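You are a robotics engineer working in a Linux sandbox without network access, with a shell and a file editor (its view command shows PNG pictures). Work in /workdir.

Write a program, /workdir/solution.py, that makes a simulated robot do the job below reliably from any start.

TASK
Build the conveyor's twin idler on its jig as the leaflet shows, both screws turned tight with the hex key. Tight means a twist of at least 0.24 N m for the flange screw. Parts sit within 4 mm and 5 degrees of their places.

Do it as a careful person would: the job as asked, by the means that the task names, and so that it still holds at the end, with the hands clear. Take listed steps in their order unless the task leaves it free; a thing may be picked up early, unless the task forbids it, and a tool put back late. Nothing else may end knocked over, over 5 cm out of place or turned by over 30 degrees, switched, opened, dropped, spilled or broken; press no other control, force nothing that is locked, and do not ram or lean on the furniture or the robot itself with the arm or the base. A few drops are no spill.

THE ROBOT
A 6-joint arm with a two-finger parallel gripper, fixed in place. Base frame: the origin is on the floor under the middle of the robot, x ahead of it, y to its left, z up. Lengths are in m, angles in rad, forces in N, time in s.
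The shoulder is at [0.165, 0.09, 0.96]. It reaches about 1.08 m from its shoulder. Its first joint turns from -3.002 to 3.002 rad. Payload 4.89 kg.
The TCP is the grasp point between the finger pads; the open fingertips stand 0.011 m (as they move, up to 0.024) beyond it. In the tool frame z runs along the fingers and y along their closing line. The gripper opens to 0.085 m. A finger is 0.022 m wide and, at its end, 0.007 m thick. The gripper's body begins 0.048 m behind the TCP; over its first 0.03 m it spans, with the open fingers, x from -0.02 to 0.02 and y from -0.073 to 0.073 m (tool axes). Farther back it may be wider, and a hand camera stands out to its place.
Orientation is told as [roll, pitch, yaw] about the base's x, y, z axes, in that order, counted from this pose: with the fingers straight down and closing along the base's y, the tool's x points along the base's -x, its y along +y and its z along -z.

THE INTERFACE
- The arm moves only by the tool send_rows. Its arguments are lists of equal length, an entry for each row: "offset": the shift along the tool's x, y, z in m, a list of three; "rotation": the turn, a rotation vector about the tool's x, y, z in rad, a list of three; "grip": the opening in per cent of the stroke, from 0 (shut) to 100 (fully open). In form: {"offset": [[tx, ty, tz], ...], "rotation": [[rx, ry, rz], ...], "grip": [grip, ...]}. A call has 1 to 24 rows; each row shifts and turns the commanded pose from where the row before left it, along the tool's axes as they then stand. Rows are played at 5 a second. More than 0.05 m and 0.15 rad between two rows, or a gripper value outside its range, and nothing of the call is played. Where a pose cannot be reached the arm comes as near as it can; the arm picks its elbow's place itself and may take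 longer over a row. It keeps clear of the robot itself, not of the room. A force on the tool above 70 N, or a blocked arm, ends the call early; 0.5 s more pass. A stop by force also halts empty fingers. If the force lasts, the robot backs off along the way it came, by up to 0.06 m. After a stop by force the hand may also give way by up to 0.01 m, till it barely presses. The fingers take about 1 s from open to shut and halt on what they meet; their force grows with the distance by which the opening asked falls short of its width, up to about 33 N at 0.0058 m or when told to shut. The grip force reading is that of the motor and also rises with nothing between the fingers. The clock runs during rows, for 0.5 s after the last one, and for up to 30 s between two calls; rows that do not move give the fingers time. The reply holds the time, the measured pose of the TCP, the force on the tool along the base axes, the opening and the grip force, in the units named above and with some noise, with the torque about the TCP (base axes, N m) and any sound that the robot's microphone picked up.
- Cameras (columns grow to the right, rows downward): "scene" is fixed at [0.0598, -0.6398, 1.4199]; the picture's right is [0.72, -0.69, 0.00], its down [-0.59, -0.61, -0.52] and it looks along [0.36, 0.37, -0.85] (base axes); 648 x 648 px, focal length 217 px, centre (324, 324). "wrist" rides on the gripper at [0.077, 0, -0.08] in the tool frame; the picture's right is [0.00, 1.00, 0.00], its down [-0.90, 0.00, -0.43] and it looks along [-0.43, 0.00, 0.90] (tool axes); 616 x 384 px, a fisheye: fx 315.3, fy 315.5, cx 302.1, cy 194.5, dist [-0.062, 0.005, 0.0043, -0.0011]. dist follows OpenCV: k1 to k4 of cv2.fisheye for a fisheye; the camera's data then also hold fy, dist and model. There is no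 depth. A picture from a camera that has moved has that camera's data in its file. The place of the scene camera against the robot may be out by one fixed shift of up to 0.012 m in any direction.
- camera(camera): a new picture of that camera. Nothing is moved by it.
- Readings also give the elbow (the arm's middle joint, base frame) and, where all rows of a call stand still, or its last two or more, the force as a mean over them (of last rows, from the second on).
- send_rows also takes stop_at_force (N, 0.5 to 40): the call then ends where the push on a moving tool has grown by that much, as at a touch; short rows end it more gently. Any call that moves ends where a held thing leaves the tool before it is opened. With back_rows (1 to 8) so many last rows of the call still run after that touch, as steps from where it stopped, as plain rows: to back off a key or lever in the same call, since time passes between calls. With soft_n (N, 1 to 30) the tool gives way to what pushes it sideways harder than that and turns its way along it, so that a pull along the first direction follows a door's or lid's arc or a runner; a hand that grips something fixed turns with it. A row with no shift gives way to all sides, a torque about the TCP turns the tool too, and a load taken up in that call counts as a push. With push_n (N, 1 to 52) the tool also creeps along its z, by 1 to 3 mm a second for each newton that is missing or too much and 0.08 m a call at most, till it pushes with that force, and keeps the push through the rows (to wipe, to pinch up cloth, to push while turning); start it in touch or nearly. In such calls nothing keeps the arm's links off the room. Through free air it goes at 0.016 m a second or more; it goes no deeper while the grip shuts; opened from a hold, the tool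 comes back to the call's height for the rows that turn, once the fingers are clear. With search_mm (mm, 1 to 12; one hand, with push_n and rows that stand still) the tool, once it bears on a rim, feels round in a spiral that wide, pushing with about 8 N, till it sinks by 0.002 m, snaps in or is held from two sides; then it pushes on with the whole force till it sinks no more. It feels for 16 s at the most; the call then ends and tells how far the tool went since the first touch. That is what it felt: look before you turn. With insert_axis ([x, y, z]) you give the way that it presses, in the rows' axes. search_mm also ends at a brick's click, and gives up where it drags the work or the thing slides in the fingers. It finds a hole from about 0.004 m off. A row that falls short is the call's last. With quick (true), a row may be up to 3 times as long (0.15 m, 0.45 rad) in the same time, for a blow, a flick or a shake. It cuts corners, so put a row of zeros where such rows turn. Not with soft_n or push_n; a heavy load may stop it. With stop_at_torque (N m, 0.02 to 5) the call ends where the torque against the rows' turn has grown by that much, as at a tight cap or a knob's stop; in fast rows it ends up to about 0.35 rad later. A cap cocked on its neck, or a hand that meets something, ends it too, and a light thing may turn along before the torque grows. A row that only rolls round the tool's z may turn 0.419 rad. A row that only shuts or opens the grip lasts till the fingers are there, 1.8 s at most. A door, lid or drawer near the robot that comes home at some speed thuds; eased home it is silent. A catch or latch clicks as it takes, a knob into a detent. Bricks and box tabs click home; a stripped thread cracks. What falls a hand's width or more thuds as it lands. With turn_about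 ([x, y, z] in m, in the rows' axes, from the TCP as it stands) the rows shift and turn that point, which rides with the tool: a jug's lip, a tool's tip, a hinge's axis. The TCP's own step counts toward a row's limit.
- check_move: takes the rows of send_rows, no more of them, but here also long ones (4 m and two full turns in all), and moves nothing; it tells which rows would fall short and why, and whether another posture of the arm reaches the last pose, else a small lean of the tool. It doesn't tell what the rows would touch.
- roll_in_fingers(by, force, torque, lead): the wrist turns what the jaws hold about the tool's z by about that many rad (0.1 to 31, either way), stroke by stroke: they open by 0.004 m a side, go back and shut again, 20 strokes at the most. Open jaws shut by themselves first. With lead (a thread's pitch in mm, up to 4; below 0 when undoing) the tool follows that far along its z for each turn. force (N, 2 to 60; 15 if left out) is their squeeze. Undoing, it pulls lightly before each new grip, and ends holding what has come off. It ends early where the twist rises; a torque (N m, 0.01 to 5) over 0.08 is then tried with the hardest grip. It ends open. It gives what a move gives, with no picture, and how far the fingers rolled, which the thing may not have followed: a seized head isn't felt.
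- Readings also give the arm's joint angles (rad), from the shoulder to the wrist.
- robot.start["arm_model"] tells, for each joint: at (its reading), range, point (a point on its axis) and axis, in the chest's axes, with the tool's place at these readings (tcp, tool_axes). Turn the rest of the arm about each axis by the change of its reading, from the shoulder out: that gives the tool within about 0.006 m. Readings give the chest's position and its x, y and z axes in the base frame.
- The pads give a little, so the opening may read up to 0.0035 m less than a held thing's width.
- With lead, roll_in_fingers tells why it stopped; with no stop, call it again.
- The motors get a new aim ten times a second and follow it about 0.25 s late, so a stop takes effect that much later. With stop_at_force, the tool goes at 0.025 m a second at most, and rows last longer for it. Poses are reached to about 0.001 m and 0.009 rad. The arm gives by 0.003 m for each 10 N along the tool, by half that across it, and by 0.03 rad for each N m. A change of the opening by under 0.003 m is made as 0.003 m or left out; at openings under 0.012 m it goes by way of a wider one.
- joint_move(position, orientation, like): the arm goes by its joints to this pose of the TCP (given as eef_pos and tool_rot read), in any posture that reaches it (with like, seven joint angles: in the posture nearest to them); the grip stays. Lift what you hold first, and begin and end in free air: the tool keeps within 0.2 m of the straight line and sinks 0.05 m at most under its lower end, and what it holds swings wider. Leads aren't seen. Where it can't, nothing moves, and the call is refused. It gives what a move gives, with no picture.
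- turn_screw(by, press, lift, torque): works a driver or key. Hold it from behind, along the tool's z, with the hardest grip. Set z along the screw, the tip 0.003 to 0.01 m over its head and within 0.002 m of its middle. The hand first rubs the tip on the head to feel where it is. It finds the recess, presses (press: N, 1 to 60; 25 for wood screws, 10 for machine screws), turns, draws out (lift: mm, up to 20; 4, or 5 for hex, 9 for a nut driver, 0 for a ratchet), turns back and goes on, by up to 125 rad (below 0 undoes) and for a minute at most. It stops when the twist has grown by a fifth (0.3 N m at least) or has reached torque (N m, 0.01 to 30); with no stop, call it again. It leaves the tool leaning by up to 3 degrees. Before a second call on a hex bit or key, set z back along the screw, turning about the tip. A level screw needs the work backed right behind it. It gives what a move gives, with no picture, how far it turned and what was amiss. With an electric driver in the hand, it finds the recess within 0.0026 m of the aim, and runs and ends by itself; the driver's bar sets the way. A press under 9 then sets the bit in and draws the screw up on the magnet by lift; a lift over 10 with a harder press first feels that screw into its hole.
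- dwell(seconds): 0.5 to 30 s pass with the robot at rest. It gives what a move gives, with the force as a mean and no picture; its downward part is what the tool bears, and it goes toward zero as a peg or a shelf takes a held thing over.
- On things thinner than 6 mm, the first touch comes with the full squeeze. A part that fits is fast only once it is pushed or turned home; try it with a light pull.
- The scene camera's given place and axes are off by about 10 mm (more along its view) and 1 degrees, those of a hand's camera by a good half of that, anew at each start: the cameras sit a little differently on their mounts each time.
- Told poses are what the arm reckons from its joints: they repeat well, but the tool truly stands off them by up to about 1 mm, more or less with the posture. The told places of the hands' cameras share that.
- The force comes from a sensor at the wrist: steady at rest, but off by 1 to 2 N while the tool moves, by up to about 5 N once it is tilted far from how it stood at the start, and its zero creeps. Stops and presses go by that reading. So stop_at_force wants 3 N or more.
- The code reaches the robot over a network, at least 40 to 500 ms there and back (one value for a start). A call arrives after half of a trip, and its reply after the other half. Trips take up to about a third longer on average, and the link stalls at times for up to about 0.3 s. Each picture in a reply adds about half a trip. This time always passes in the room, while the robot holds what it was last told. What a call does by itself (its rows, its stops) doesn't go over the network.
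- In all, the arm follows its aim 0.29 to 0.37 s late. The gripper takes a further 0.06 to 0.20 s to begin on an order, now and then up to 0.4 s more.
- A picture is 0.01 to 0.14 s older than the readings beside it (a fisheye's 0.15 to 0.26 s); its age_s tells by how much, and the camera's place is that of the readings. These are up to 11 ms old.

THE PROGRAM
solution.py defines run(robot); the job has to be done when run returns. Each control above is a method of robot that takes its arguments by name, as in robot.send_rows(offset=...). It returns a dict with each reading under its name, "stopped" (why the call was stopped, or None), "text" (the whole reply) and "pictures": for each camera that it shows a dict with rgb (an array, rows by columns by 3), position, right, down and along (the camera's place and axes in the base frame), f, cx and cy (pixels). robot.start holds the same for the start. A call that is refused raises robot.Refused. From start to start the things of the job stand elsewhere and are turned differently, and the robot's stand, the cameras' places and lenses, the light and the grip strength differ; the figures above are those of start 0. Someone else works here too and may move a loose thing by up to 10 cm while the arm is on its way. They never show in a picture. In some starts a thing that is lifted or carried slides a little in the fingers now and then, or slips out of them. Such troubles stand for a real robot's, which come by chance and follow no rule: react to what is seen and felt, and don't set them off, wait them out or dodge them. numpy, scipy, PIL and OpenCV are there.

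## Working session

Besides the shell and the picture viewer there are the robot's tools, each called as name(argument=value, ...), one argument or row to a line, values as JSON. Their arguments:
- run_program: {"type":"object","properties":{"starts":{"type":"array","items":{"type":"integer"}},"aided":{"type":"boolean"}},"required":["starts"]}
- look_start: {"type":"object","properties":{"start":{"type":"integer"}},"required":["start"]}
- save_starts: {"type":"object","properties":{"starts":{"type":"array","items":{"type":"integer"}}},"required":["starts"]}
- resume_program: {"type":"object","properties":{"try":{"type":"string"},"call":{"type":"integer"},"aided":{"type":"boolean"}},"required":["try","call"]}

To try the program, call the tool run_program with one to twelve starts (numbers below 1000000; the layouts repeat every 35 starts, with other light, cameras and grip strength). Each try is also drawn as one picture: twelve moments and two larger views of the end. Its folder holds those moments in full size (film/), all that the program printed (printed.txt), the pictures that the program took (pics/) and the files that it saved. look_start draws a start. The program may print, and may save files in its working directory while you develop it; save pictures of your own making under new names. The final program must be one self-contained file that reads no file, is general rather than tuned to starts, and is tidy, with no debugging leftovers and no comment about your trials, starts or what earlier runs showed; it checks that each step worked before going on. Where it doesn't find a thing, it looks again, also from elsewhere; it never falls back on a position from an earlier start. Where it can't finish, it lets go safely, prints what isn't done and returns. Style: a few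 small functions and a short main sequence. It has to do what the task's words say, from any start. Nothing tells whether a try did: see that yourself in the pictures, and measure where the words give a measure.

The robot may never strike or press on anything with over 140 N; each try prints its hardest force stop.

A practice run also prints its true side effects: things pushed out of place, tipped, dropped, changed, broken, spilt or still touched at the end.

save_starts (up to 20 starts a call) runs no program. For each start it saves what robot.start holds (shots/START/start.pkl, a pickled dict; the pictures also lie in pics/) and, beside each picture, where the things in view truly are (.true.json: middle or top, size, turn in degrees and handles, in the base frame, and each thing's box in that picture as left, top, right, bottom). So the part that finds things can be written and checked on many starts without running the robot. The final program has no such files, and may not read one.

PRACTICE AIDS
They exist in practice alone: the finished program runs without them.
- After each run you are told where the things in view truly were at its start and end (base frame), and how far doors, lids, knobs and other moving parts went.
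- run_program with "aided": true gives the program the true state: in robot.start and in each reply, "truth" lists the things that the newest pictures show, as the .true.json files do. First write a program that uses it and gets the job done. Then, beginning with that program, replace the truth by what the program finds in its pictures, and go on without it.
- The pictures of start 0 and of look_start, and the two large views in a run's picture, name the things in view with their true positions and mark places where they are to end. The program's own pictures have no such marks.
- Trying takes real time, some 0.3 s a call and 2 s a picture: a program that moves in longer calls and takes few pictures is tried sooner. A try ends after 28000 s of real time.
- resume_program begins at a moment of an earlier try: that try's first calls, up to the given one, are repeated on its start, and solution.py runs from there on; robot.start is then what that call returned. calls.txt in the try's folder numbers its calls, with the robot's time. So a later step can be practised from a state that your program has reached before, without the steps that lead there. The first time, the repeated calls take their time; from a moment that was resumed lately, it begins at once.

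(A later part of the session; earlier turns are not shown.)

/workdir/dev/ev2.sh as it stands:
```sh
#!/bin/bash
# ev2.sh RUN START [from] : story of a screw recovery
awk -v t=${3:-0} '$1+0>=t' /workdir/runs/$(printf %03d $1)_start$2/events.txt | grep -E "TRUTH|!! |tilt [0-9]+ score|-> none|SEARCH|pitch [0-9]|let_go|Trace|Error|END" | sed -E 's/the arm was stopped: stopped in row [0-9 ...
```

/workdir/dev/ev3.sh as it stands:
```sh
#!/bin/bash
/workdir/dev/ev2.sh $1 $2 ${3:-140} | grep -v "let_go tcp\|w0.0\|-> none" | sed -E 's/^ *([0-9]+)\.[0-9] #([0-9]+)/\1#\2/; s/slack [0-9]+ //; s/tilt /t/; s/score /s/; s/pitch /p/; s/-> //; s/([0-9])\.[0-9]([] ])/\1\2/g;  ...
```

```bash
cd /workdir; for s in 30 24 25 8; do echo "== $s"; dev/ev3.sh 37 $s | cut -c1-170 | head -40; done
```

```text
== 30
144#78 TRUTH [([-228, 121, 57], 4)]
244#146 END cycle
265#150 hex key at [-230 120 101] t0 p0 w 16
284#162 TRUTH []
410#238 !! ('NOGRASP
931#542 END SystemError('gave up')
931#542 END
== 24
293#178 [-6 59 13] t94 s0.53
293#178 shove hex key [-6 59 13] p0
320#187 !! ('NOGRASP
472#281 [-1 60 12] t88 s0.55
472#281 shove hex key [-1 60 12] p0
497#290 !! ('NOGRASP
653#388 [-0 61 12] t88 s0.53
653#388 shove hex key [-0 61 12] p0
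675#396 !! ('NOGRASP
830#491 [0 62 12] t87 s0.52
830#491 shove hex key [0 62 12] p0
848#499 !! ('NOGRASP
1005#594 [0 62 12] t87 s0.54
1005#594 END SystemError('gave up')
1005#594 END
== 25
263#178 [-110 -87 8] t94 s0.50
263#178 shove hex key [-110 -87 8] p0
284#186 !! ('NOGRASP
810#536 END SystemError('gave up')
810#536 END
== 8
263#172 [-79 22 12] t87 s0.49
275#178 hex key at [-78 23 12] t87 p94 w 70
295#206 let_go hex key at [-92 -125 7 ] tcp[-104 -132 19 ] w69.9
325#226 [-100 -130 7] t91 s0.52
339#232 hex key at [-101 -130 7] t91 p86 w 70
357#260 let_go hex key at [-93 -126 8] tcp[-101 -130 19] w69.9
380#279 [-99 -132 8] t86 s0.52
393#290 hex key at [-101 -128 8] t86 p46 w 70
410#299 SEARCH from tcp[-242 120 137] w70.5
423#301 let_go hex key at [-226 118 106] tcp[-239 118 105] w70.5
433#308 hex key at [-230 120 101] t0 p0 w 16
450#318 let_go hex key at [-230 120 109] tcp[-230 120 106] w16.0
459#326 END cycle
461#330 hex key at [-230 120 101] t0 p0 w 16
475#338 TRUTH [([-228, 123, 57], 5)]
561#408 END cycle
581#412 guard pin at [115 135 100] t0 p0 w 18
594#420 TRUTH [([115, 138, 54], 3)]
679#487 END cycle
702#492 hex key at [-230 120 101] t0 p0 w 16
715#500 TRUTH [([-232, 123, 57], 4)]
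800#569 END cycle
819#573 guard pin at [115 135 100] t0 p0 w 18
833#581 TRUTH []
946#659 !! ('NOGRASP
1390#962 END SystemError('gave up')
1390#962 END
```

```bash
cd /workdir; dev/ev2.sh 37 24 140 | cut -c1-190 | head -24; echo; dev/ev2.sh 37 25 140 | cut -c1-190 | head -24; cat dev/t_key.py dev/t_lost.py; ls runs/037_start24
```

```text
 140.3 #81 let_go hex key at [-73.1 38.1 283.7] tcp[-73.1 38.2 281.2] w0.0
 293.0 #178 -> [-6.2 59.4 13.3] tilt 94 score 0.53
 293.0 #178 shove hex key [-6.2 59.4 13.3] pitch 0
 320.4 #187 -> shoved, pitch 0 tcp[-19. 73.3 72.1] w0.0
 320.4 #187 !! ('NOGRASP
 322.1 #188 let_go tcp[-19.1 73.4 71.9] w0.0
 472.2 #281 -> [-1.7 60.9 12.5] tilt 88 score 0.55
 472.2 #281 shove hex key [-1.7 60.9 12.5] pitch 0
 497.0 #290 -> shoved, pitch 0 tcp[-16.6 87.1 70.7] w0.0
 497.0 #290 !! ('NOGRASP
 498.7 #291 let_go tcp[-16.6 87.1 70.6] w0.0
 653.1 #388 -> [-0.5 61.8 12.6] tilt 88 score 0.53
 653.1 #388 shove hex key [-0.5 61.8 12.6] pitch 0
 675.1 #396 -> shoved, pitch 0 tcp[-19.7 91. 69.9] w0.0
 675.1 #396 !! ('NOGRASP
 676.9 #397 let_go tcp[-19.7 91. 69.8] w0.0
 830.3 #491 -> [ 0. 62.2 12.9] tilt 87 score 0.52
 830.3 #491 shove hex key [ 0. 62.2 12.9] pitch 0
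 848.8 #499 -> shoved, pitch 0 tcp[-25.2 95.4 69.9] w0.0
 848.8 #499 !! ('NOGRASP
 850.5 #500 let_go tcp[-25.2 95.4 69.9] w0.0
 1005.5 #594 -> [ 0.1 62.2 12.7] tilt 87 score 0.54
 1005.5 #594 END SystemError('gave up')
 1005.5 #594 END

 263.9 #178 -> [-110.5 -87.8 8.3] tilt 94 score 0.50
 263.9 #178 shove hex key [-110.5 -87.8 8.3] pitch 0
 284.2 #186 -> shoved, pitch 0 tcp[-93.1 -93.4 70. ] w0.0
 284.2 #186 !! ('NOGRASP
 285.8 #187 let_go tcp[-93.1 -93.4 69.9] w0.0
 420.5 #280 -> none
 420.5 #280 !! ('NOGRASP
 425.9 #281 let_go tcp[-109.8 -89.5 103.8] w85.1
 540.7 #359 -> none
 540.7 #359 !! ('NOGRASP
 549.4 #360 let_go tcp[-230.1 120.1 145.7] w0.0
 658.2 #437 -> none
 658.2 #437 !! ('NOGRASP
 666.3 #438 let_go tcp[-229.2 119.4 145.9] w0.0
 810.3 #536 -> none
 810.3 #536 END SystemError('gave up')
 810.3 #536 END
# offline: a fallen key/pin/screw is picked, parked, picked ... till it could go into its holder
from lib import *
import sys
np.set_printoptions(suppress=True,linewidth=200)
K={'key':KEY,'pin':PIN,'screw':SCREW}[sys.argv[1]]; home=[h for h in HOLDERS if h.kind is K][0]
deg=lambda F:round(np.degrees(np.arccos(np.clip(F[2,2],-1,1))))
for s in map(int,sys.argv[2:]):
  c=fake_cell(s); arm=c.arm
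  def at(tool,w):
    T=arm.bench@tool; arm.reply=dict(arm.reply,eef_pos=T[:3,3],tool_rot=Rotation.from_matrix((T@FINGERS_DOWN)[:3,:3]).as_euler('xyz'),width=w)
  for x,y,yaw in [(-0.05,0.11,1.5),(-0.02,0.114,0.0),(0.0,-0.11,4.7),(-0.02,0.114,3.7)]:
    F=pose(turn=yaw*UP)@pose(turn=K.rests[0]*RING[0]); P=apply(F,K.points); F=pose((x-(P[:,0].max()+P[:,0].min())/2,y-(P[:,1].max()+P[:,1].min())/2,-P[:,2].min()))@F
    p=Part(K,F); c.placed={*[h for h in HOLDERS if h is not home],*STACK}; out=[]; t0=time.time()
    try:
      for n in range(4):
        c.loose=[p]; c.held=None; g=c.plan_grasp([p])
        if g is None: out.append('NOGRASP'); break
        c.held=Part(K,inverse(g.tool)@p.frame); c.loose=[]; at(lifted(g),g.width-0.001)
        out.append(f'[w{1000*g.width:.0f} p{180-deg(c.held.frame)} lean{tilt_of(g.tool):.2f} mid{np.round(1000*c.held.middle[[0,2]]).astype(int)}]')
        mouth=max(q.corners[1,2] for q in FIXTURES if distance(q,home.frame[:3,3]*(1-UP))<0.04); depth=mouth+K.depth-home.frame[2,3]
        try: t,short=c.plan_placing(home,depth-0.003); out.append(f'IN short {1000*short:.0f}'); break
        except Setback: pass
        p=Part(K,c.plan_parking()@c.held.frame); out.append(f'park{np.round(1000*p.middle[:2]).astype(int)} face{np.degrees(np.arctan2(p.frame[1,2],p.frame[0,2])):.0f}')
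    except Setback as e: out.append('!! '+str(e))
    print(s,yaw,' '.join(out),f'{time.time()-t0:.0f}s',flush=True)
# replays find_stray's first stage on the survey that ended last before a clock: t_lost.py RUN START kind clock
from runlib import *
import sys
np.set_printoptions(suppress=True,linewidth=200)
d=rundir(sys.argv[1],sys.argv[2]); K=[k for k in KINDS.values() if sys.argv[3] in k.name][0]; clock=float(sys.argv[4]); F=[]; t=0
for x in runlog(d):
    if x[0]=='call' and x[3]['clock']: t=x[3]['clock']
    if x[0]=='view' and t<=clock: F.append(x[1])
F=F[-int(sys.argv[5]) if len(sys.argv)>5 else -15:]; S=[view_of_fit(d,f) for f in F]
T={tuple(np.round(1000*apply(inverse(f['bench']),np.array([t['centre']]))[0]).astype(int).tolist())+(t['tilt'],) for f in F for t in f['truth'] or [] if t['name']==TN.get(K.name,K.name)}
print('true',T)
known=FIXTURES+find_leaflet(S); P=find_parts(S,[p.kind for p in STACK],known); known=known+[x for p in P+HOLDERS[2:] if p.kind is not K for x in p.solids]
G=patch_guesses(S,K,known); print('patches',[np.round(1000*g).astype(int).tolist() for g in G])
Q=[locate_stray(K,S,g,known) for g in G]
print(' '.join(f"{q.score:.2f}@{np.round(1000*q.middle).astype(int)}t{np.degrees(np.arccos(q.frame[2,2])):.0f}".replace('[ ','[') for q in sorted(Q,key=lambda q:-q.score)[:6]))
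ims=[]
for p in T:
    if p[2]<100:
        p=np.array(p[:3])/1000; ims+=[overlay(v,p[None],p,50,3) for v in best_views(S,p,4)]
if ims: sheet(ims,'look.png',4)
calls.txt
events.txt
film
film.png
log.pkl
pics
printed.txt
solution.py
```

```bash
cd /workdir; cat src/a_geom.py src/c_bench.py
```

```text
"""Builds the conveyor's twin idler on its jig, guided by the hand camera and the wrist force.

Poses are 4 x 4 matrices. Lengths are in m. Places are told in the bench frame: its origin is on the
bench top midway between the jig's shafts, x runs through the shafts, y towards the robot, z up.
"""
from collections import Counter, namedtuple
from contextlib import suppress
from dataclasses import dataclass
from functools import cache
from itertools import islice, product

import cv2
import numpy as np
from scipy.optimize import least_squares
from scipy.spatial.transform import Rotation

# ---------------------------------------------------------------------------------------- geometry

UP = np.array([0.0, 0.0, 1.0])
FINGERS_DOWN = np.diag([-1.0, 1.0, -1.0, 1.0])
RING = np.array([[np.cos(angle), np.sin(angle), 0] for angle in np.arange(12) * np.pi / 6])
RANDOM = np.random.default_rng(0)


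def pose(shift=(0, 0, 0), turn=(0, 0, 0)):
    """The pose, or stack of poses, with this shift and rotation vector."""
    shift, turn = np.broadcast_arrays(np.array(shift, float), np.array(turn, float))
    result = np.tile(np.eye(4), shift.shape[:-1] + (1, 1))
    result[..., :3, :3] = Rotation.from_rotvec(turn.copy()).as_matrix()
    result[..., :3, 3] = shift
    return result


def apply(frame, points):
    return points @ np.swapaxes(frame[..., :3, :3], -1, -2) + frame[..., None, :3, 3]


def inverse(frame):
    return np.linalg.inv(frame)


def length(vectors):
    return np.linalg.norm(vectors, axis=-1)


def unit(vectors):
    return vectors / (length(vectors)[..., None] + 1e-12)


def wrap(angle):
    return (angle + np.pi) % (2 * np.pi) - np.pi


def turn_of(frame):
    return Rotation.from_matrix(frame[..., :3, :3]).as_rotvec()


def tilt_of(frame):
    """The angle between the frame's z axis and the vertical line."""
    return np.arccos(min(1.0, abs(frame[2, 2])))


def swing(start, end):
    """The shortest rotation vector that takes one direction to another."""
    axis = np.cross(start, end)
    return unit(axis) * np.arctan2(length(axis), np.dot(start, end))


def upright(position, yaw):
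    """The tool pose, or stack of poses, with the fingers straight down."""
    return pose(position, np.multiply.outer(yaw, UP)) @ FINGERS_DOWN


def raised(frame, by):
    return pose(np.multiply.outer(by, UP)) @ frame


def box(x, y, z):
    """A box from its spans, as its low and its high corner."""
    return np.array([x, y, z], float).T


def box_points(corners, spacing):
    """Points over the faces of a box."""
    counts = np.ceil((corners[1] - corners[0]) / spacing).astype(int) + 1
    axes = [np.linspace(low, high, count) for low, high, count in zip(*corners, counts)]
    points = np.stack(np.meshgrid(*axes), -1).reshape(-1, 3)
    return points[np.isclose(points[:, None], corners).any((1, 2))]


def tip_reach(width):
    """How far the fingertips stand beyond the TCP at this opening."""
    return np.interp(width, [0.012, 0.025, 0.038, 0.051, 0.068, 0.085], [0.024, 0.0237, 0.0226, 0.0205, 0.0165, 0.011])


def finger_boxes(width):
    """Both fingers and their links at this opening, in the tool frame."""
    inner, tip = width / 2, tip_reach(width)
    spans = [(0.011, (inner, inner + 0.008), (tip - 0.008, tip)),
             (0.011, (inner, inner + 0.011), (tip - 0.022, tip - 0.008)),
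             (0.011, (inner, inner + 0.015), (tip - 0.038, tip - 0.022)),
             (0.019, (inner, inner + 0.032), (-0.03, tip - 0.038)),
             (0.019, (inner, inner / 2 + 0.053), (-0.048, -0.03)),
             (0.020, (0.0, 0.073), (-0.1, -0.048))]
    return [box((-x, x), sorted(side * np.array(y)), z) for x, y, z in spans for side in (1, -1)]


Solid = namedtuple("Solid", "frame corners rounding", defaults=[0.0])  # a box, widened by `rounding` in x and y


def slab(x, y, z):
    return Solid(np.eye(4), box(x, y, z))


def cylinder(radius, z, x=0.0, y=0.0):
    return Solid(np.eye(4), box((x, x), (y, y), z), radius)


def distance(solid, points):
    """How far the points are outside the solid; below zero inside it."""
    local = (points - solid.frame[:3, 3]) @ solid.frame[:3, :3]
    x, y, z = np.moveaxis(np.maximum(solid.corners[0] - local, local - solid.corners[1]), -1, 0)
    across = np.hypot(np.maximum(x, 0), np.maximum(y, 0)) + np.minimum(np.maximum(x, y), 0)
    return np.maximum(across - solid.rounding, z)


def are_clear(points, radii, solids):
    """Whether balls with these middles and radii all keep out of the solids."""
    points = np.reshape(points, (-1, 3))
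    middle = points.mean(0)
    extent = (length(points - middle) + radii).max()
    return all(distance(solid, middle) > extent or (distance(solid, points) > radii).all() for solid in solids)

# ------------------------------------------------------------------------------- the bench and its parts

SHAFTS = (-0.036, 0.036)
SEAT, SHAFT_TOP = 0.018, 0.115
SCREW_TOPS = np.array([[-0.14, 0.12, 0.044], [-0.18, 0.12, 0.044]])  # screws, key and pin stand in holders
KEY_TOP = np.array([-0.23, 0.12, 0.109])
PIN_TOP = np.array([0.115, 0.135, 0.108])
PLATES = [slab((-0.2595, -0.1105), (0.096, 0.144), (0, 0.006)),
          slab((-0.299, -0.101), (-0.0665, 0.0665), (0, 0.006)),
          slab((0.0995, 0.2805), (-0.1005, 0.1005), (0, 0.006)),
          slab((-0.0755, 0.0755), (-0.046, 0.046), (0, 0.006)),
          slab((-0.0555, 0.0555), (-0.02, 0.02), (0.006, SEAT))]
FIXTURES = [slab((-2, 2), (-2, 2), (-1, 0)), *PLATES,
            slab((-0.246, -0.124), (0.108, 0.132), (0, 0.036)),
            cylinder(0.014, (0, 0.025), *PIN_TOP[:2]),
            cylinder(0.005, (0, 0.013), -0.277, -0.034),
            *[cylinder(0.005, (0, 0.013), x, y) for x in (0.13, 0.19, 0.25) for y in (-0.07, 0, 0.07)],
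            *[slab((x, x + 0.006), (-0.055, 0.055), (0, 0.014)) for x in (-0.211, -0.171)],
            *[cylinder(0.007, (0, SHAFT_TOP), x) for x in SHAFTS]]
BENCH_EDGES = Edges("tone", *[silhouette(rectangle(plate.corners), *plate.corners[:, 2], -1) for plate in PLATES])
CARD = pose(turn=(-1.103, 0, 0))  # the slope of the leaflet's face


@dataclass(eq=False)
class Kind:
    """A kind of thing, with its frame in the middle of its top face. It is best held by the first of its solids."""
    name: str
    shape: list
    colour: str  # the layer of a view in which it stands out
    edges: Edges = None  # how it shows when it lies flat; the kit, which stands in holders, has none
    rests: tuple = (0.0,)  # the tilts at which it is laid on the bench; it is best taken up from the first
    gaps: tuple = (0.0007, 0.0025, 0.0045, 0.007)  # how far the fingertips may end above the bottom of what they hold

    def __post_init__(self):
        self.height = -self.shape[0].corners[0, 2]
        self.depth = -min(solid.corners[0, 2] for solid in self.shape)
        self.contour = Contour("tone" if self.colour in ("tone", "glint") else "dark", self.shape,
                               glossy=self.colour in ("glint", "orange", "yellow"))
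        self.points = np.vstack([box_points(solid.corners, 0.01) + solid.rounding * way
                                 for solid in self.shape for way in (RING if solid.rounding else RING[:1])])
        self.radius = length(self.points - self.points.mean(0)).max()


@dataclass(eq=False)
class Part:
    kind: Kind
    frame: np.ndarray
    score: float = 1.0

    @property
    def solids(self):
        return [solid._replace(frame=self.frame) for solid in self.kind.shape]

    @property
    def middle(self):
        return self.frame[:3, 3] - self.frame[:3, 2] * self.kind.height / 2


def block_edges():
    lobes = np.vstack([circle(0.0208, x) for x in SHAFTS])
    lobes = lobes[(abs(lobes[:, 0]) > 0.036) | (abs(lobes[:, 1]) > 0.013)]
    waist = rectangle(box((-0.016, 0.016), (-0.0112, 0.0112), (0, 0)), 5)
    races = [edges(circle(0.0164, x), 0, -1, -1) for x in SHAFTS]
    return Edges("blue", silhouette(np.vstack([lobes, waist[waist[:, 2] == 0]]), -0.0125, -0.0005, 1), *races)


def white_ring_edges(bore, rim, far_step, *more):
    return Edges("tone", edges(circle(bore), 0, -1, 0), edges(circle(bore), -0.0015, 0, -1),
                 edges(circle(rim), -0.001, 1, far_step), *more)


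BLOCK = Kind("bearing block",
             [slab(SHAFTS, (-0.011, 0.011), (-0.014, 0)), *[cylinder(0.021, (-0.014, 0), x) for x in SHAFTS]],
             "blue", block_edges())
PULLEY = Kind("pulley", [cylinder(0.0175, (-0.013, 0))], "glint",
              white_ring_edges(0.0081, 0.0166, 0.5, edges(circle(0.0166), -0.011, 0.4, 0)))
LONG = Kind("long spacer", [cylinder(0.012, (-0.02, 0))], "tone", white_ring_edges(0.0075, 0.0119, 1))
SHORT = Kind("short spacer", [cylinder(0.012, (-0.009, 0))], "dark",
             Edges("tone", silhouette(circle(0.0121), -0.008, -0.0005, -1), edges(circle(0.007), -0.0075, 0, 0.7)))
SCREW = Kind("flange screw",
             [cylinder(0.006, (-0.006, 0)), cylinder(0.0105, (-0.008, -0.006)), cylinder(0.004, (-0.02, -0.008))],
             "dark", rests=(1.04, 2.18), gaps=(-0.003, 0.0007, 0.002))
KEY = Kind("hex key", [slab((-0.035, 0.035), (-0.008, 0.008), (-0.016, 0)), cylinder(0.0055, (-0.026, -0.016)),
                       cylinder(0.003, (-0.105, -0.026))],
           "orange", rests=(1.57,), gaps=(-0.01, -0.005, 0.0007))
PIN = Kind("guard pin", [cylinder(0.009, (-0.016, 0)), cylinder(0.004, (-0.108, -0.016))],
           "yellow", rests=(1.52,), gaps=(-0.003, 0.0007))
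KEY_AT_HOME = Part(KEY, pose(KEY_TOP, np.pi / 2 * UP))
HOLDERS = [*[Part(SCREW, pose(top)) for top in SCREW_TOPS], KEY_AT_HOME, Part(PIN, pose(PIN_TOP))]
LAYERS = (BLOCK, PULLEY, SHORT, PULLEY, LONG, PULLEY, BLOCK)  # what the leaflet puts on the shafts, in its order
TOPS = SEAT + np.cumsum([kind.height for kind in LAYERS])
STACK = [Part(kind, pose((x, 0, top))) for kind, top in zip(LAYERS, TOPS) for x in ((0,) if kind is BLOCK else SHAFTS)]
SEATED, LEAD = 0.123, 0.00125  # the top of a seated screw, and the pitch of its six turns of thread
TIGHT = 0.36  # the twist, in N m, to which the screws are pulled: half as much again as the job asks
SEEN, CLOSE, STRAY = 0.42, 0.25, 0.35  # the matches that count as seeing a part: in the survey, in one look, fallen


def patches(view, layer):
    """The rays to the largest patches of a colour, each as long as it takes to sink by 1 m."""
    mask = cv2.morphologyEx((np.nan_to_num(view.layers[layer]) > 0.4).astype(np.uint8), cv2.MORPH_OPEN, np.ones((3, 3)))
    _, _, sizes, middles = cv2.connectedComponentsWithStats(mask)
    rays = [view.rays(middles[i])[0] for i in 1 + np.argsort(-sizes[1:, cv2.CC_STAT_AREA])[:4]]
    return [ray / -ray[2] for ray in rays if ray[2] < -0.2]


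def sight_bench(view):
    """The bench's pose, roughly, from the pin's yellow knob and the key's orange handle; None if it is not in view."""
    fits = []
    for knob, handle in product(patches(view, "yellow"), patches(view, "orange")):
        depth = length(PIN_TOP - KEY_TOP) / length(knob - handle)
        if 0.15 < depth < 0.8:
            turn = swing(PIN_TOP - KEY_TOP, knob - handle)[2] * UP
            guess = pose(view.frame[:3, 3] + depth * knob, turn) @ pose(0.005 * UP - PIN_TOP)
            fits.append(fit(BENCH_EDGES, [view], guess, [0.005, 0.005, 0.005, 0, 0, 0.02], 0.004))
    frame, score = best_fit(fits)
    return frame if score > 0.25 else None


def best_views(views, point, count=6):
    around = point + 0.02 * RING[None]
    worths = [view.worth(point) * np.isfinite(view.sample("tone", around)).mean() ** 3 for view in views]
    return [views[i] for i in np.argsort(worths)[::-1][:count] if worths[i] > 0.15 * max(worths)]


def blended(views, layer, height, spacing=0.0015):
    """The bench from straight above, for what lies at this height."""
    grid = level_grid(height, spacing)
    values = np.array([view.sample(layer, grid) for view in views])
    weights = np.array([view.worth(grid) ** 2 for view in views]) * np.isfinite(values)
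    return grid, ((np.nan_to_num(values) * weights).sum(0) / (weights.sum(0) + 1e-9)).astype(np.float32)


def peaks(response, least):
    rows, columns = np.nonzero((response > least) & (response >= cv2.dilate(response, np.ones((11, 11)))))
    return sorted(zip(rows, columns), key=lambda at: -response[at])


def ring_guesses(views):
    """Where something round is darker than all that is about it: a bore, or a black spacer."""
    for kinds, heights, inner, outer, count in (((PULLEY, LONG), (0.014, 0.02, 0.026, 0.033), 3, 6.7, 40),
                                                ((SHORT,), (0.006, 0.012, 0.02), 6, 11, 12)):
        grids, responses = [], []
        for height in heights:
            grid, tone = blended(views, "tone", height)
            tone = np.log(cv2.GaussianBlur(tone, (0, 0), 0.8) + 0.1)
            steps = [np.roll(tone, np.rint(outer * way).astype(int), (0, 1))
                     - np.roll(tone, np.rint(inner * way).astype(int), (0, 1)) for way in circle(1, count=12)[:, :2]]
            grids.append(grid)
            responses.append(np.sort(steps, 0)[:6].mean(0))
        level = np.argmax(responses, 0)
        for at in peaks(np.max(responses, 0), 0.06)[:count]:
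            yield from ((kind, pose(grids[level[at]][at])) for kind in kinds)


def block_guesses(views):
    grid, blue = blended(views, "blue", 0.016)
    x, y = np.meshgrid(*[np.arange(-44, 45) * 0.0015] * 2)
    angles, responses = np.linspace(0, np.pi, 24, endpoint=False), []
    for angle in angles:
        along, across = abs(x * np.cos(angle) + y * np.sin(angle)), abs(y * np.cos(angle) - x * np.sin(angle))
        off_axis = np.hypot(along - SHAFTS[1], across)
        outside = np.minimum(off_axis - 0.021, np.maximum(along - SHAFTS[1], across - 0.011))
        body = (outside < 0) & (off_axis > 0.015)
        rest = (outside < 0.008) & ~body
        responses.append(cv2.filter2D(blue, -1, body / body.sum() - rest / rest.sum()))
    for at in peaks(np.max(responses, 0), 0.15)[:10]:
        yield BLOCK, pose(grid[at], angles[np.argmax([response[at] for response in responses])] * UP)


def locate(kind, views, guess):
    """The part of this kind that matches best near the guess. It is taken to lie flat unless it clearly leans."""
    views, spin = best_views(views, guess[:3, 3]), 0.08 * (kind is BLOCK)
    leaning, score = fit(kind.edges, views, guess, [0.002, 0.002, 0.004, 0.15, 0.15, spin], 0.0025)
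    if score < SEEN:
        return Part(kind, leaning, score)
    level = pose(leaning[:3, 3], swing(leaning[:3, 2], UP)) @ pose(turn=turn_of(leaning))
    level, level_score = fit(kind.edges, views, level, [0.001, 0.001, 0.002, 0, 0, spin / 4], 0.0013)
    return Part(kind, level, level_score) if level_score > score - 0.02 else Part(kind, leaning, score)


def find_leaflet(views):
    """The leaflet as a list of solids: its face and all that is behind it."""
    outline = rectangle(box((-0.21, 0.21), (-0.2, 0), (0, 0)))
    model = Edges("tone", edges(outline[outline[:, 3] >= 0], 0, 1, 1))
    feet = [pose((x, -0.19, 0)) for x in np.arange(-0.12, 0.13, 0.03)]
    face, score = best_fit(fit(model, views, foot @ CARD, [0.015, 0.02, 0, 0, 0, 0.12], 0.008, foot) for foot in feet)
    return [Solid(face, box((-0.214, 0.214), (-0.305, 0.03), (-0.14, 0.008)))] if score > SEEN else []


def find_parts(views, wanted, known):
    """The best matches for the wanted kinds of part that lie in no known solid and not in each other."""
    def is_free(point, radius):
        return are_clear(point, radius, known + [solid for part in parts for solid in part.solids])

    parts, wanted = [], list(wanted)
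    for guesses in (block_guesses, ring_guesses):
        found = [locate(kind, views, guess) for kind, guess in guesses(views)
                 if kind in wanted and is_free(guess[:3, 3], -0.008)]
        for part in sorted(found, key=lambda part: -part.score):
            if part.kind in wanted and part.score > SEEN and is_free(part.middle, 0.002):
                parts.append(part)
                wanted.remove(part.kind)
    return parts


def patch_guesses(views, kind, known):
    """Where the views agree on a patch of the kind's colour that lies on a known solid and not in one."""
    grids, responses = [], []
    for height in (0.01, 0.022) if kind.edges else (0.01, 0.025, 0.046, 0.08, 0.124):
        grid, layer = blended(views, kind.colour, height)
        layer = cv2.GaussianBlur(layer, (0, 0), 3 + 100 * np.ptp(kind.shape[0].corners[:, 0]))
        around = [np.roll(layer, np.rint((kind.radius / 0.0015 + 4) * way[:2]).astype(int), (0, 1)) for way in RING]
        grids.append(grid)
        responses.append(layer - np.sort(around, 0)[-2 if kind.edges else 5])
    level = np.argmax(responses, 0)
    points = [grids[level[at]][at] for at in peaks(np.max(responses, 0), 0.04)]
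    return [point for point in points if point[0] > -0.46 and abs(point[1] + 0.03) < 0.23
            and are_clear(point, 0.002, known) and not are_clear(point - 0.02 * UP, 0.02, known)][:24]


def gap_under(part, known):
    """How far the part would have to sink to rest on a known solid; 0.02 if that is more, or if it would overhang."""
    points = apply(part.frame, part.kind.points)
    if are_clear(points.mean(0) - np.outer(np.linspace(0, part.kind.radius + 0.004, 12), UP), 0.003, known):
        return 0.02
    near = [solid for solid in known if distance(solid, points).min() < 0.02]
    return next((gap for gap in np.arange(-0.02, 0.02, 0.001) if not are_clear(points - gap * UP, 0, near)), 0.02)


def locate_stray(kind, views, point, known):
    """The best match near the point for a thing of this kind that rests on a known solid, whichever way it lies."""
    views = best_views(views, point, 4)
    turns = [pose(turn=yaw * UP) @ pose(turn=tilt * RING[0]) for yaw in np.arange(16) * np.pi / 8
             for tilt in {0, *kind.rests, np.pi if kind is SCREW else max(kind.rests) or np.pi / 2}
             if yaw == 0 or 0 < tilt < np.pi or not kind.shape[0].rounding]
    parts = [Part(kind, pose(point) @ turn @ pose(kind.height / 2 * UP)) for turn in turns]
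    for count, reach, rounds in ((len(parts), 0.004, 4), (6, 0.002, 14)):
        spread = reach * np.array([1, 1, 1, 30, 30, 30])
        parts = parts[:count]
        for part in parts:
            part.frame, part.score = fit(kind.contour, views, part.frame, spread, 0.0025, rounds=rounds)
            part.score -= (gap_under(part, known) / (0.012 + 3 * reach)) ** 2
        parts.sort(key=lambda part: -part.score)
    return parts[0]
```

```bash
cd /workdir; cat dev/runlib.py dev/t_cost.py dev/tail.py; cat src/d_arm.py
```

```text
from lib import *
import os
from PIL import Image
KINDS.update({k.name:k for k in (SCREW,KEY,PIN)})
TN={'pulley':'belt pulley','hex key':'t-handle hex key'}
def rundir(n,s): return glob.glob(f'/workdir/runs/{int(n):03d}_start{s}')[0]
def runlog(d): return pickle.load(open(d+'/log.pkl','rb'))
def picfile(d,n):
    F=sorted(glob.glob(d+'/pics/*_wrist.png'),key=lambda f:int(os.path.basename(f).split('_')[0])); return F[n]
def view_of_fit(d,f):
    fn=picfile(d,f['pic']); J=json.load(open(fn[:-4]+'.json')); rgb=np.array(Image.open(fn).convert('RGB'))
    cam=Camera(J,np.eye(4)); cam.mount=f['mount']; v=View(cam,rgb,f['tool'],f['width']); v.rgb=rgb; return v
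def true_of(f,frame=None):
    k=KINDS[f['kind']]; mid=Part(k,f['guess'] if frame is None else frame).middle
    T=[(apply(inverse(f['bench']),np.array([t['centre']]))[0],t) for t in f['truth'] or [] if t['name']==TN.get(k.name,k.name)]
    return min(T,key=lambda t:length(t[0]-mid),default=(None,None))
def show_fit(d,f,half=75,k=3):
    v=view_of_fit(d,f); K=KINDS[f['kind']]
    return overlay(v,apply(f['frame'],K.model[:,:3]),Part(K,f['guess']).middle,half,k)
def contour_pts(K,frame,v):
    p,_,_=K.contour.seen_from((inverse(frame)@v.frame)[:3,3]); return apply(frame,p)
def true_centre(f,name,near):
    T=[(apply(inverse(f['bench']),np.array([t['centre']]))[0],t) for t in f['truth'] or [] if t['name']==TN.get(name,name)]
    return min(T,key=lambda t:length(t[0]-near),default=(None,None))
def centre_of(K,F): return F[:3,3]-F[:3,2]*K.depth/2
from lib import *
import sys
np.set_printoptions(suppress=True,linewidth=200)
K={'key':KEY,'pin':PIN,'screw':SCREW}[sys.argv[1]]; home=[h for h in HOLDERS if h.kind is K][0]
c=fake_cell(int(sys.argv[2])); arm=c.arm
F=pose(turn=float(sys.argv[3])*UP)@pose(turn=K.rests[0]*RING[0]); P=apply(F,K.points); F=pose((-P[:,0].mean(),0.12-(P[:,1].max()+P[:,1].min())/2,-P[:,2].min()))@F
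p=Part(K,F); c.placed={*[h for h in HOLDERS if h is not home],*STACK}; c.loose=[p]
w,T,C=holds(p,K.shape[0],int(K is KEY)); H=inverse(T)@F; pitch=np.round(np.degrees(np.arccos((-H[:,2,2]).clip(-1,1))))
ab=apply(T,box_points(finger_boxes(w)[0],1))[...,2].min(1)>0; st=arm.can_stand(T)
for q in sorted(set(pitch)):
    i=np.flatnonzero((pitch==q)&np.isfinite(C)&ab&st)
    if len(i) and q<60 and len(sys.argv)>4:
        for k in i:
            pts,r=hand_balls(0.0007,w+0.007,w+0.001); D=[(1000*(distance(x,apply(T[k],pts))-r).min()).round(1) for x in c.solids()]; print("  ",q,round(C[k],2),"lean",round(tilt_of(T[k]),2),"table",D[0],"worst",min(D),np.argmin(D),len(D),"links",min((1000*(distance(x,arm.posture(T[k]).links.reshape(-1,3))-0.055).min()).round() for x in c.solids()))
    if len(i) and q<101:
        i=i[np.argsort(C[i])]; j=next((k for k in i[:60] if c.has_room([T[k]],0.002,w+0.012,w+0.001)),None)
        print(q,len(i),f'{C[i[0]]:.2f}','room:',j is not None and f'{C[j]:.2f} lean {tilt_of(T[j]):.2f} mid {np.round(1000*Part(K,H[j]).middle[[0,2]])} tip {1000*tip_reach(w):.0f}')


# ---- development logging (not part of the final program)
import pickle as _pickle, traceback as _tb
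_LOG = []; _EV = open("events.txt", "w"); _S = {"cell": None, "pics": 0, "depth": 0, "truth": None}
def _ev(*a):
    c = _S["cell"]; print(f"{c.arm.reply['clock'] if c else 0:7.1f} #{len([1 for x in _LOG if x[0]=='call'])}", " " * _S["depth"], *a, file=_EV, flush=True)
class _Robot:
    def __init__(s, r): s._r = r; s.start = r.start
    def __getattr__(s, n):
        f = getattr(s._r, n)
        if n == 'Refused': return f
        def g(**k):
            r = f(**k)
            if n == "camera": _S["pics"] += 1; _S["truth"] = r.get("truth")
            keep = {q: r.get(q) for q in ("clock", "eef_pos", "tool_rot", "wrist_force", "mean force", "torque", "width", "stopped", "sound")}
            if n not in ("send_rows", "camera", "dwell"): keep["text"] = r["text"]
            c = _S["cell"]
            if c and c.held and r.get("truth") and r.get("eef_pos") is not None:
                nm = {"pulley": "belt pulley", "hex key": "t-handle hex key"}.get(c.held.kind.name, c.held.kind.name)
                T = pose(r["eef_pos"], Rotation.from_euler("xyz", r["tool_rot"]).as_rotvec()) @ FINGERS_DOWN
                ts = [(apply(inverse(T), np.array([t["centre"]]))[0], t) for t in r["truth"] if t["name"] == nm]
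                if ts:
                    p, t = min(ts, key=lambda x: length(x[0])); keep["inhand"] = (nm, p, t["tilt"], t["yaw"], T)
                    e = p - (c.held.frame[:3, 3] - c.held.frame[:3, 2] * c.held.kind.depth / 2); k0 = _S.get("slide")
                    if k0 is None or k0[0] is not c.held or length(e - k0[1]) > 0.0016 or abs(t["tilt"] - k0[2]) > 2:
                        _ev("   TRUE in hand err", _mm(e), "tilt", t["tilt"], f"(thought {np.degrees(tilt_of(inverse(c.arm.bench) @ T @ c.held.frame)):.0f})", "z", round(1000 * (r["eef_pos"][2] - 0.72))); _S["slide"] = (c.held, e, t["tilt"])
            _LOG.append(("call", n, {q: v for q, v in k.items() if q not in ("offset", "rotation", "grip")}, keep))
            if r.get("sound"): _ev("SOUND", r["sound"])
            if n in ("roll_in_fingers", "turn_screw") or "search_mm" in k: _ev(n, (r["stopped"] or "")[:90] if n == "send_rows" else [l for l in r["text"].split("\n") if not l.startswith(("chest", "elbow", "joint", "clock", "eef", "tool", "wrist", "mean", "torque", "grip"))])
            return r
        return g
np.set_printoptions(suppress=True)
def _mm(v): return np.round(1000 * np.asarray(v), 1)
def _state():
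    a = _S["cell"].arm
    return f"tcp{_mm(a.tool[:3, 3])} F{a.reply['wrist_force']} w{1000 * a.reply['width']:.1f}"
def _wrap(name, before=None, after=None):
    f = globals().get(name)
    if f is None: return
    def g(*a, **k):
        _ev(name, before(*a, **k) if before else ""); _S["depth"] += 1
        try: r = f(*a, **k)
        except Exception as e:
            _ev("!!", repr(e), _state()); raise
        finally: _S["depth"] -= 1
        if after: _ev(" ->", after(r, *a))
        return r
    globals()[name] = g
_fit = fit
def fit(model, views, frame, spread, blur=0.002, axes=None, rounds=14):
    r = _fit(model, views, frame, spread, blur, axes, rounds)
    c = _S["cell"]
    if len(views) == 1 and model is not BENCH_EDGES and axes is not None and rounds == 14:
        kind = [k.name for k in globals().values() if isinstance(k, Kind) and model in (k.edges, k.contour)]
        _LOG.append(("fit", dict(kind=kind[0] if kind else "", held=bool(c.held), pic=_S["pics"], tool=views[0].tool, width=c.arm.reply["width"], guess=frame, frame=r[0], score=r[1], truth=_S["truth"], bench=c.arm.bench, mount=c.arm.camera.mount, contour=isinstance(model, Contour))))
        d = inverse(views[0].tool) @ r[0]; g = inverse(views[0].tool) @ frame
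        _ev(f"fit pic{_S['pics']} score {r[1]:.2f} shift{_mm((d - g)[:3, 3])} tilt {np.degrees(tilt_of(g)):.0f}>{np.degrees(tilt_of(d)):.0f}")
    return r
def _g(r, *a):
    H = inverse(r.tool) @ r.part.frame
    return f"{r.part.kind.name} at {_mm(r.part.middle)} tilt {np.degrees(np.arccos(r.part.frame[2, 2].clip(-1, 1))):.0f} pitch {np.degrees(np.arccos(-H[2, 2].clip(-1, 1))):.0f} slack {1000 * (r.opening - r.width):.0f} w {1000 * r.width:.0f}"
_wrap("reach_for", None, _g); _wrap("pick"); _wrap("park"); _wrap("survey"); _wrap("tighten", None, lambda *a: _state()); _wrap("run_down"); _wrap("free_hand")
_wrap("insert", lambda c, aim, *a: f"{c.held.kind.name} {_mm(aim.frame[:3, 3])}", None)
_wrap("let_go", lambda c: (f"{c.held.kind.name} at {_mm((c.arm.tool @ c.held.frame)[:3, 3])} " if c.held else "") + _state())
_wrap("examine", None, lambda r, c, k: "none" if r is None else f"{_mm(r.middle)} tilt {np.degrees(np.arccos(r.frame[2, 2].clip(-1, 1))):.0f} score {r.score:.2f}")
_wrap("feel_top", None, lambda r, c, aim: f"top of {aim.kind.name} {r and _mm(r)}")
_wrap("find_stray", lambda c, k: k.name, lambda r, c, k: "none" if r is None else f"{_mm(r.middle)} tilt {np.degrees(np.arccos(r.frame[2, 2].clip(-1, 1))):.0f} score {r.score:.2f}")
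_wrap("take_stock", None, lambda r, c: " ".join(f"{p.kind.name[:3]}{_mm(p.middle).round().astype(int)}{p.score:.2f}" for p in c.loose))
_search, _roll, _look = Arm.search, Arm.roll, Arm.look
def _s(s): _ev("SEARCH from", _state()); _search(s); _ev("  to", _state())
def _r(s, angle, *a, **k):
    r = _roll(s, angle, *a, **k)
    _ev("stroke" if k else "roll", round(angle, 2), r, f"roll {s.posture(s.tool).roll:.2f}", s.reply["torque"], _state())
    return r
def _l(s):
    v = _look(s); c = _S["cell"]
    _LOG.append(("view", dict(tag=_S.get("tag", ""), pic=_S["pics"], tool=v.tool, width=s.reply["width"], truth=_S["truth"], bench=s.bench, mount=s.camera.mount, held=c.held and (c.held.kind.name, c.held.frame.copy()))))
    return v
Arm.search, Arm.roll, Arm.look = _s, _r, _l
_Cell = Cell
def Cell(arm):
    _S["cell"] = _Cell(arm); return _S["cell"]
_run = run
def run(robot):
    r = _Robot(robot)
    try: _run(r)
    except Exception: _ev(_tb.format_exc()); raise
    finally:
        _ev("END"); _LOG.append(("end", _S["cell"].arm.bench, _S["cell"].arm.camera.mount, robot.camera(camera="scene").get("truth"), robot.camera(camera="wrist").get("truth")))
        _pickle.dump(_LOG, open("log.pkl", "wb"))
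_wrap("shove", lambda c, p: f"{p.kind.name} {_mm(p.middle)} pitch 0", lambda r, c, p: "shoved, pitch 0 " + _state())


# ------------------------------------------------------------------------------------------ the arm

SHOULDER = np.array([[0.06, 0.0, 0.96]])  # where the first two joint axes meet, in the base frame
UPPER_ARM, FOREARM, STROKE, MOST_LEAN = 0.425, 0.392, 0.085, 0.95
Posture = namedtuple("Posture", "heading roll stretch links")


class Setback(Exception):
    """A step did not come off."""


@cache
def hand_balls(margin, *widths):
    """Middles and radii of balls that cover the hand, in the tool frame, with the fingers at all these widths."""
    pieces = [(box_points(box((0.05, 0.087), (-0.016, 0.016), (-0.115, -0.091)), 0.008), 0.005 + margin),
              (box_points(box((-0.05, -0.035), (-0.016, 0.016), (-0.115, -0.088)), 0.008), 0.005 + margin),
              (np.outer(np.linspace(-0.115, -0.24, 9), UP), 0.041 + margin)]
    for width in widths:
        for corners in finger_boxes(width):
            if corners[1, 0] < 0.015:
                corners[:, 0] += [-margin, margin]
                corners[:, 1] += margin * np.sign(corners[:, 1]) * (abs(corners[:, 1]) > max(widths) / 2)
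                pieces.append((box_points(corners, 0.005), 0.0))
            else:
                pieces.append((box_points(corners, 0.011), 0.002 + margin))
    return np.vstack([points for points, _ in pieces]), np.hstack([[radius] * len(points) for points, radius in pieces])


class Arm:
    """Moves the tool between poses in the bench frame."""

    def __init__(self, robot):
        self.robot, self.bench, self.opening, self.reply = robot, np.eye(4), STROKE, robot.start
        self.camera = Camera(robot.start["pictures"]["wrist"], self.tool)

    @property
    def tool(self):
        turn = Rotation.from_euler("xyz", self.reply["tool_rot"]).as_rotvec()
        return inverse(self.bench) @ pose(self.reply["eef_pos"], turn) @ FINGERS_DOWN

    @property
    def shoulder(self):
        return apply(inverse(self.bench), SHOULDER)[0]

    def posture(self, tools):
        """How the arm stands at this pose or these poses, with points along its links from the wrist to the elbow."""
        shoulder, wrist = self.shoulder, tools[..., :3, 3] - 0.242 * tools[..., :3, 2]
        x, y, _ = np.moveaxis(wrist - shoulder, -1, 0)
        heading = np.arctan2(y, x) - np.arcsin(np.minimum(1, 0.134 / np.hypot(x, y)))
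        side = np.stack([-np.sin(heading), np.cos(heading), 0 * heading], -1)
        out = unit(np.cross(tools[..., :3, 2], side))
        joints = [wrist, wrist - 0.1 * out, wrist - 0.1 * out - 0.134 * side]
        stretch, way = length(joints[2] - shoulder), unit(joints[2] - shoulder)
        along = ((UPPER_ARM ** 2 - FOREARM ** 2 + stretch ** 2) / (2 * stretch))[..., None]
        across = np.sqrt(np.maximum(0, UPPER_ARM ** 2 - along ** 2))
        joints.append(shoulder + along * way + across * np.cross(way, side))
        roll = np.arctan2((out * tools[..., :3, 1]).sum(-1), -(out * tools[..., :3, 0]).sum(-1))
        return Posture(heading, roll, stretch, np.linspace(joints[:-1], joints[1:], 9))

    def can_stand(self, tools):
        _, roll, stretch, _ = self.posture(tools)
        return (0.22 < stretch) & (stretch < 0.81) & (abs(roll) < 2.98) & (-tools[..., 2, 2] > np.cos(MOST_LEAN + 0.01))

    def can_go(self, *targets):
        """Asks the robot, which also knows where the arm would meet its own body."""
        poses = np.vstack([self.path(start, end, 0.045) for start, end in zip((self.tool, *targets), targets)])
        rows = self.rows(poses[np.linspace(0, len(poses) - 1, min(len(poses), 25)).round().astype(int)])
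        return "fall short" not in self.robot.check_move(**rows)["text"]

    def lean_and_yaw(self, tool):
        """The tool's orientation as a yaw, counted the way the wrist can roll, followed by a lean."""
        lean, posture = swing(-UP, tool[:3, 2]), self.posture(tool)
        yaw, near = turn_of(pose(turn=-lean) @ tool @ FINGERS_DOWN)[2], posture.heading - posture.roll
        return lean + (near + wrap(yaw - near)) * UP

    def path(self, start, end, step):
        first, last = (np.r_[tool[:3, 3], self.lean_and_yaw(tool)] for tool in (start, end))
        count = int(max(length((last - first)[:3]) / step, length((last - first)[3:]) / 0.12)) + 1
        ways = np.linspace(first, last, count + 1)
        return pose(ways[:, :3], ways[:, 3:] * (1 - UP)) @ pose(turn=ways[:, 3:] * UP) @ FINGERS_DOWN

    def rows(self, poses):
        steps = inverse(poses[:-1]) @ poses[1:]
        return {"offset": steps[:, :3, 3].tolist(), "rotation": turn_of(steps).tolist(),
                "grip": [100 * self.opening / STROKE] * len(steps)}

    def send(self, poses, **options):
        """Plays the poses; tells whether something stopped the tool on its way."""
        for first in range(0, len(poses) - 1, 24):
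            self.reply = self.robot.send_rows(**self.rows(poses[first:first + 25]), **options)
            if self.reply["stopped"]:
                return True
        return False

    def move(self, target, step=0.04):
        """Goes through free air and comes to rest at the target."""
        for _ in range(3):
            poses = self.path(self.tool, target, step)
            if self.send(np.vstack([poses, poses[-1:]])):
                raise Setback(f"the arm was stopped: {self.reply['stopped']}")
            if length(self.reply["wrist_force"]) > 12:
                raise Setback("the hand has met something")
            miss = inverse(target) @ self.tool
            if length(miss[:3, 3]) < 0.0015 and length(turn_of(miss)) < 0.015:
                return
        if length(miss[:3, 3]) > 0.005:
            raise Setback("the arm fell short")

    def feel(self, target, step=0.002, force=6):
        """Goes slowly towards the target; tells whether it touched something."""
        return self.send(self.path(self.tool, target, step), stop_at_force=force)

    def search(self):
        """Presses the held thing down and feels round for the hole that it is to enter."""
        self.send(np.array([self.tool] * 3), push_n=10, search_mm=5, insert_axis=(-self.tool[2, :3]).tolist())

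    def roll(self, angle, step, about, **options):
        """Turns the tool clockwise about a vertical through a point of the tool frame; tells whether it was stopped."""
        turns = pose(about, np.outer(np.linspace(0, angle, int(abs(angle) / step) + 2), -self.tool[2, :3]))
        return self.send(turns @ pose(-about), **options)

    def rest(self, seconds):
        self.reply = self.robot.dwell(seconds=seconds)

    def grip(self, opening):
        """Sets the fingers and gives the width that they reach."""
        self.opening = min(opening, STROKE)
        self.send(np.array([self.tool] * 2))
        return self.reply["width"]

    def look(self):
        picture = self.robot.camera(camera="wrist")["pictures"]["wrist"]
        return View(self.camera, picture["rgb"], self.tool, self.reply["width"])
```

View /workdir/runs/037_start24/film.png

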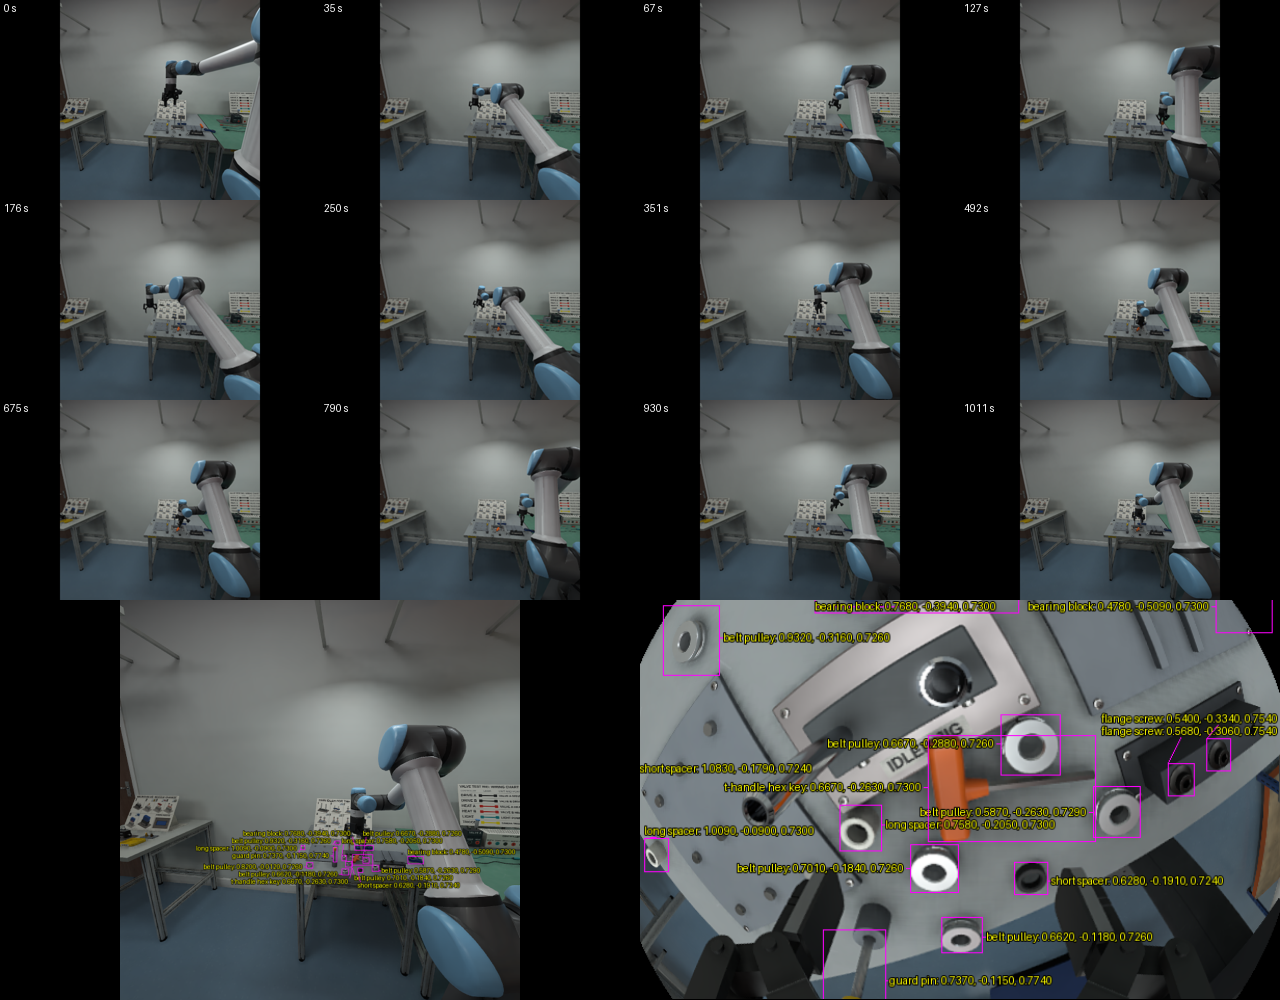

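```bash
cd /workdir/dev; export OMP_NUM_THREADS=1; grep -l "key has slipped" ../runs/0{27,29,30,36}_*/printed.txt; grep -l "pin has slipped" ../runs/0{27,29,30,36}_*/printed.txt; grep -n "examine\|find_stray\|survey\|-> " ../runs/037_start25/events.txt | sed -n 1,40p | cut -c1-120; python t_lost.py 37 25 key 365
```

```text
1:    9.2 #10  survey 
3:   83.3 #71   -> bea[-318   83   11]0.73 bea[-166  -79   16]0.73 lon[169  15  16]0.82 pul[ 13 142   6]0.81 pul[264 143
6:  115.1 #75    -> hex key at [-230.  120.  101.] tilt 0 pitch 0 slack 15 w 16
16:  143.0 #95   -> top of hex key None
17:  143.0 #95  survey 
20:  237.1 #162    -> top of hex key None
21:  237.1 #162   find_stray hex key
22:  237.1 #162    examine 
23:  263.9 #178     -> [-110.5  -87.8    8.3] tilt 94 score 0.50
24:  263.9 #178    -> [-110.5  -87.8    8.3] tilt 94 score 0.50
25:  263.9 #178   -> bea[-167  -79   16]0.74 bea[-318   83   10]0.73 lon[169  15  16]0.83 lon[-45 -96  10]0.79 pul[68 76
29:  284.2 #186     -> shoved, pitch 0 tcp[-93.1 -93.4  70. ] F[-0.7, -0.1, -0.3] w0.0
35:  296.9 #196   -> top of hex key None
36:  296.9 #196  survey 
39:  390.7 #263    -> top of hex key None
40:  390.7 #263   find_stray hex key
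41:  390.7 #263    examine 
42:  420.5 #280     -> none
43:  420.5 #280    -> none
44:  420.5 #280   -> bea[-318   83   10]0.75 bea[-166  -79   16]0.73 lon[169  15  16]0.82 pul[68 76  7]0.80 lon[-45 -96 
52:  436.4 #289   -> top of hex key None
53:  436.4 #289  survey 
56:  540.7 #359    -> top of hex key None
57:  540.7 #359   find_stray hex key
58:  540.7 #359    -> none
59:  540.7 #359   -> bea[-167  -79   16]0.73 bea[-318   83   11]0.73 lon[169  15  16]0.83 lon[-46 -96  10]0.79 pul[68 76
67:  558.2 #368   -> top of hex key None
68:  558.2 #368  survey 
71:  658.2 #437    -> top of hex key None
72:  658.2 #437   find_stray hex key
73:  658.2 #437    -> none
74:  658.2 #437   -> bea[-318   83   11]0.75 bea[-167  -79   16]0.73 lon[170  15  16]0.82 pul[68 76  6]0.80 lon[-46 -96 
82:  675.0 #446   -> top of hex key None
83:  675.0 #446  survey 
86:  777.3 #516    -> top of hex key None
87:  777.3 #516   find_stray hex key
88:  777.3 #516    examine 
89:  810.3 #536     -> none
90:  810.3 #536    -> none
91:  810.3 #536   -> bea[-167  -79   16]0.73 bea[-318   83   11]0.72 lon[170  15  16]0.82 lon[-45 -96  10]0.79 pul[ 13 1
true {(-126, -49, 12, 95), (-127, -50, 8, 92)}
patches [[-113, -90, 10], [159, -54, 46], [-420, -97, 10]]
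0.27@[-431  -99   22]t137 0.23@[-135 -100   14]t104 -0.97@[153 -50  44]t8
```

```bash
cd /workdir; ls runs | grep -c . ; ls runs | tail -28 | tr '\n' ' '; cat runs/036_start135/printed.txt | head; cat runs/*/printed.txt | grep -a "slipped" | sort | uniq -c
```

```text
147
030_start116 030_start117 030_start118 030_start124 030_start125 030_start126 030_start127 030_start128 030_start129 031_start127 032_start118 033_start127 034_start118 035_start118 036_start130 036_start131 036_start132 036_start133 036_start134 036_start135 036_start136 036_start137 036_start138 036_start139 037_start24 037_start25 037_start30 037_start8 Setback: the arm was stopped: stopped in row 7: the held thing left the tool; the commanded pose is now the measured one
Setback: the hex key cannot be held squarely
Setback: the arm was stopped: stopped in row 5: the held thing left the tool; the commanded pose is now the measured one
Setback: the arm was stopped: stopped in row 5: the held thing left the tool; the commanded pose is now the measured one
Setback: the arm was stopped: stopped in row 2: the held thing left the tool; the commanded pose is now the measured one
Setback: what is needed next was not found in a place where the hand has room
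Setback: the hex key cannot be held squarely
Setback: the hex key cannot be held squarely
Setback: what was set down has rolled away
Setback: the hex key cannot be held squarely
      2 Not finished: the hex key has slipped out of the fingers
      1 Not finished: the short spacer has slipped out of the fingers
      1 Setback: the bearing block has slipped out of the fingers
     49 Setback: the flange screw has slipped out of the fingers
      3 Setback: the guard pin has slipped out of the fingers
      8 Setback: the hex key has slipped out of the fingers
      2 Setback: the long spacer has slipped out of the fingers
     11 Setback: the pulley has slipped out of the fingers
      3 Setback: the short spacer has slipped out of the fingers
```

View /workdir/dev/look.png

```text
The path /workdir/dev/look.png does not exist. Please provide a valid path.
```

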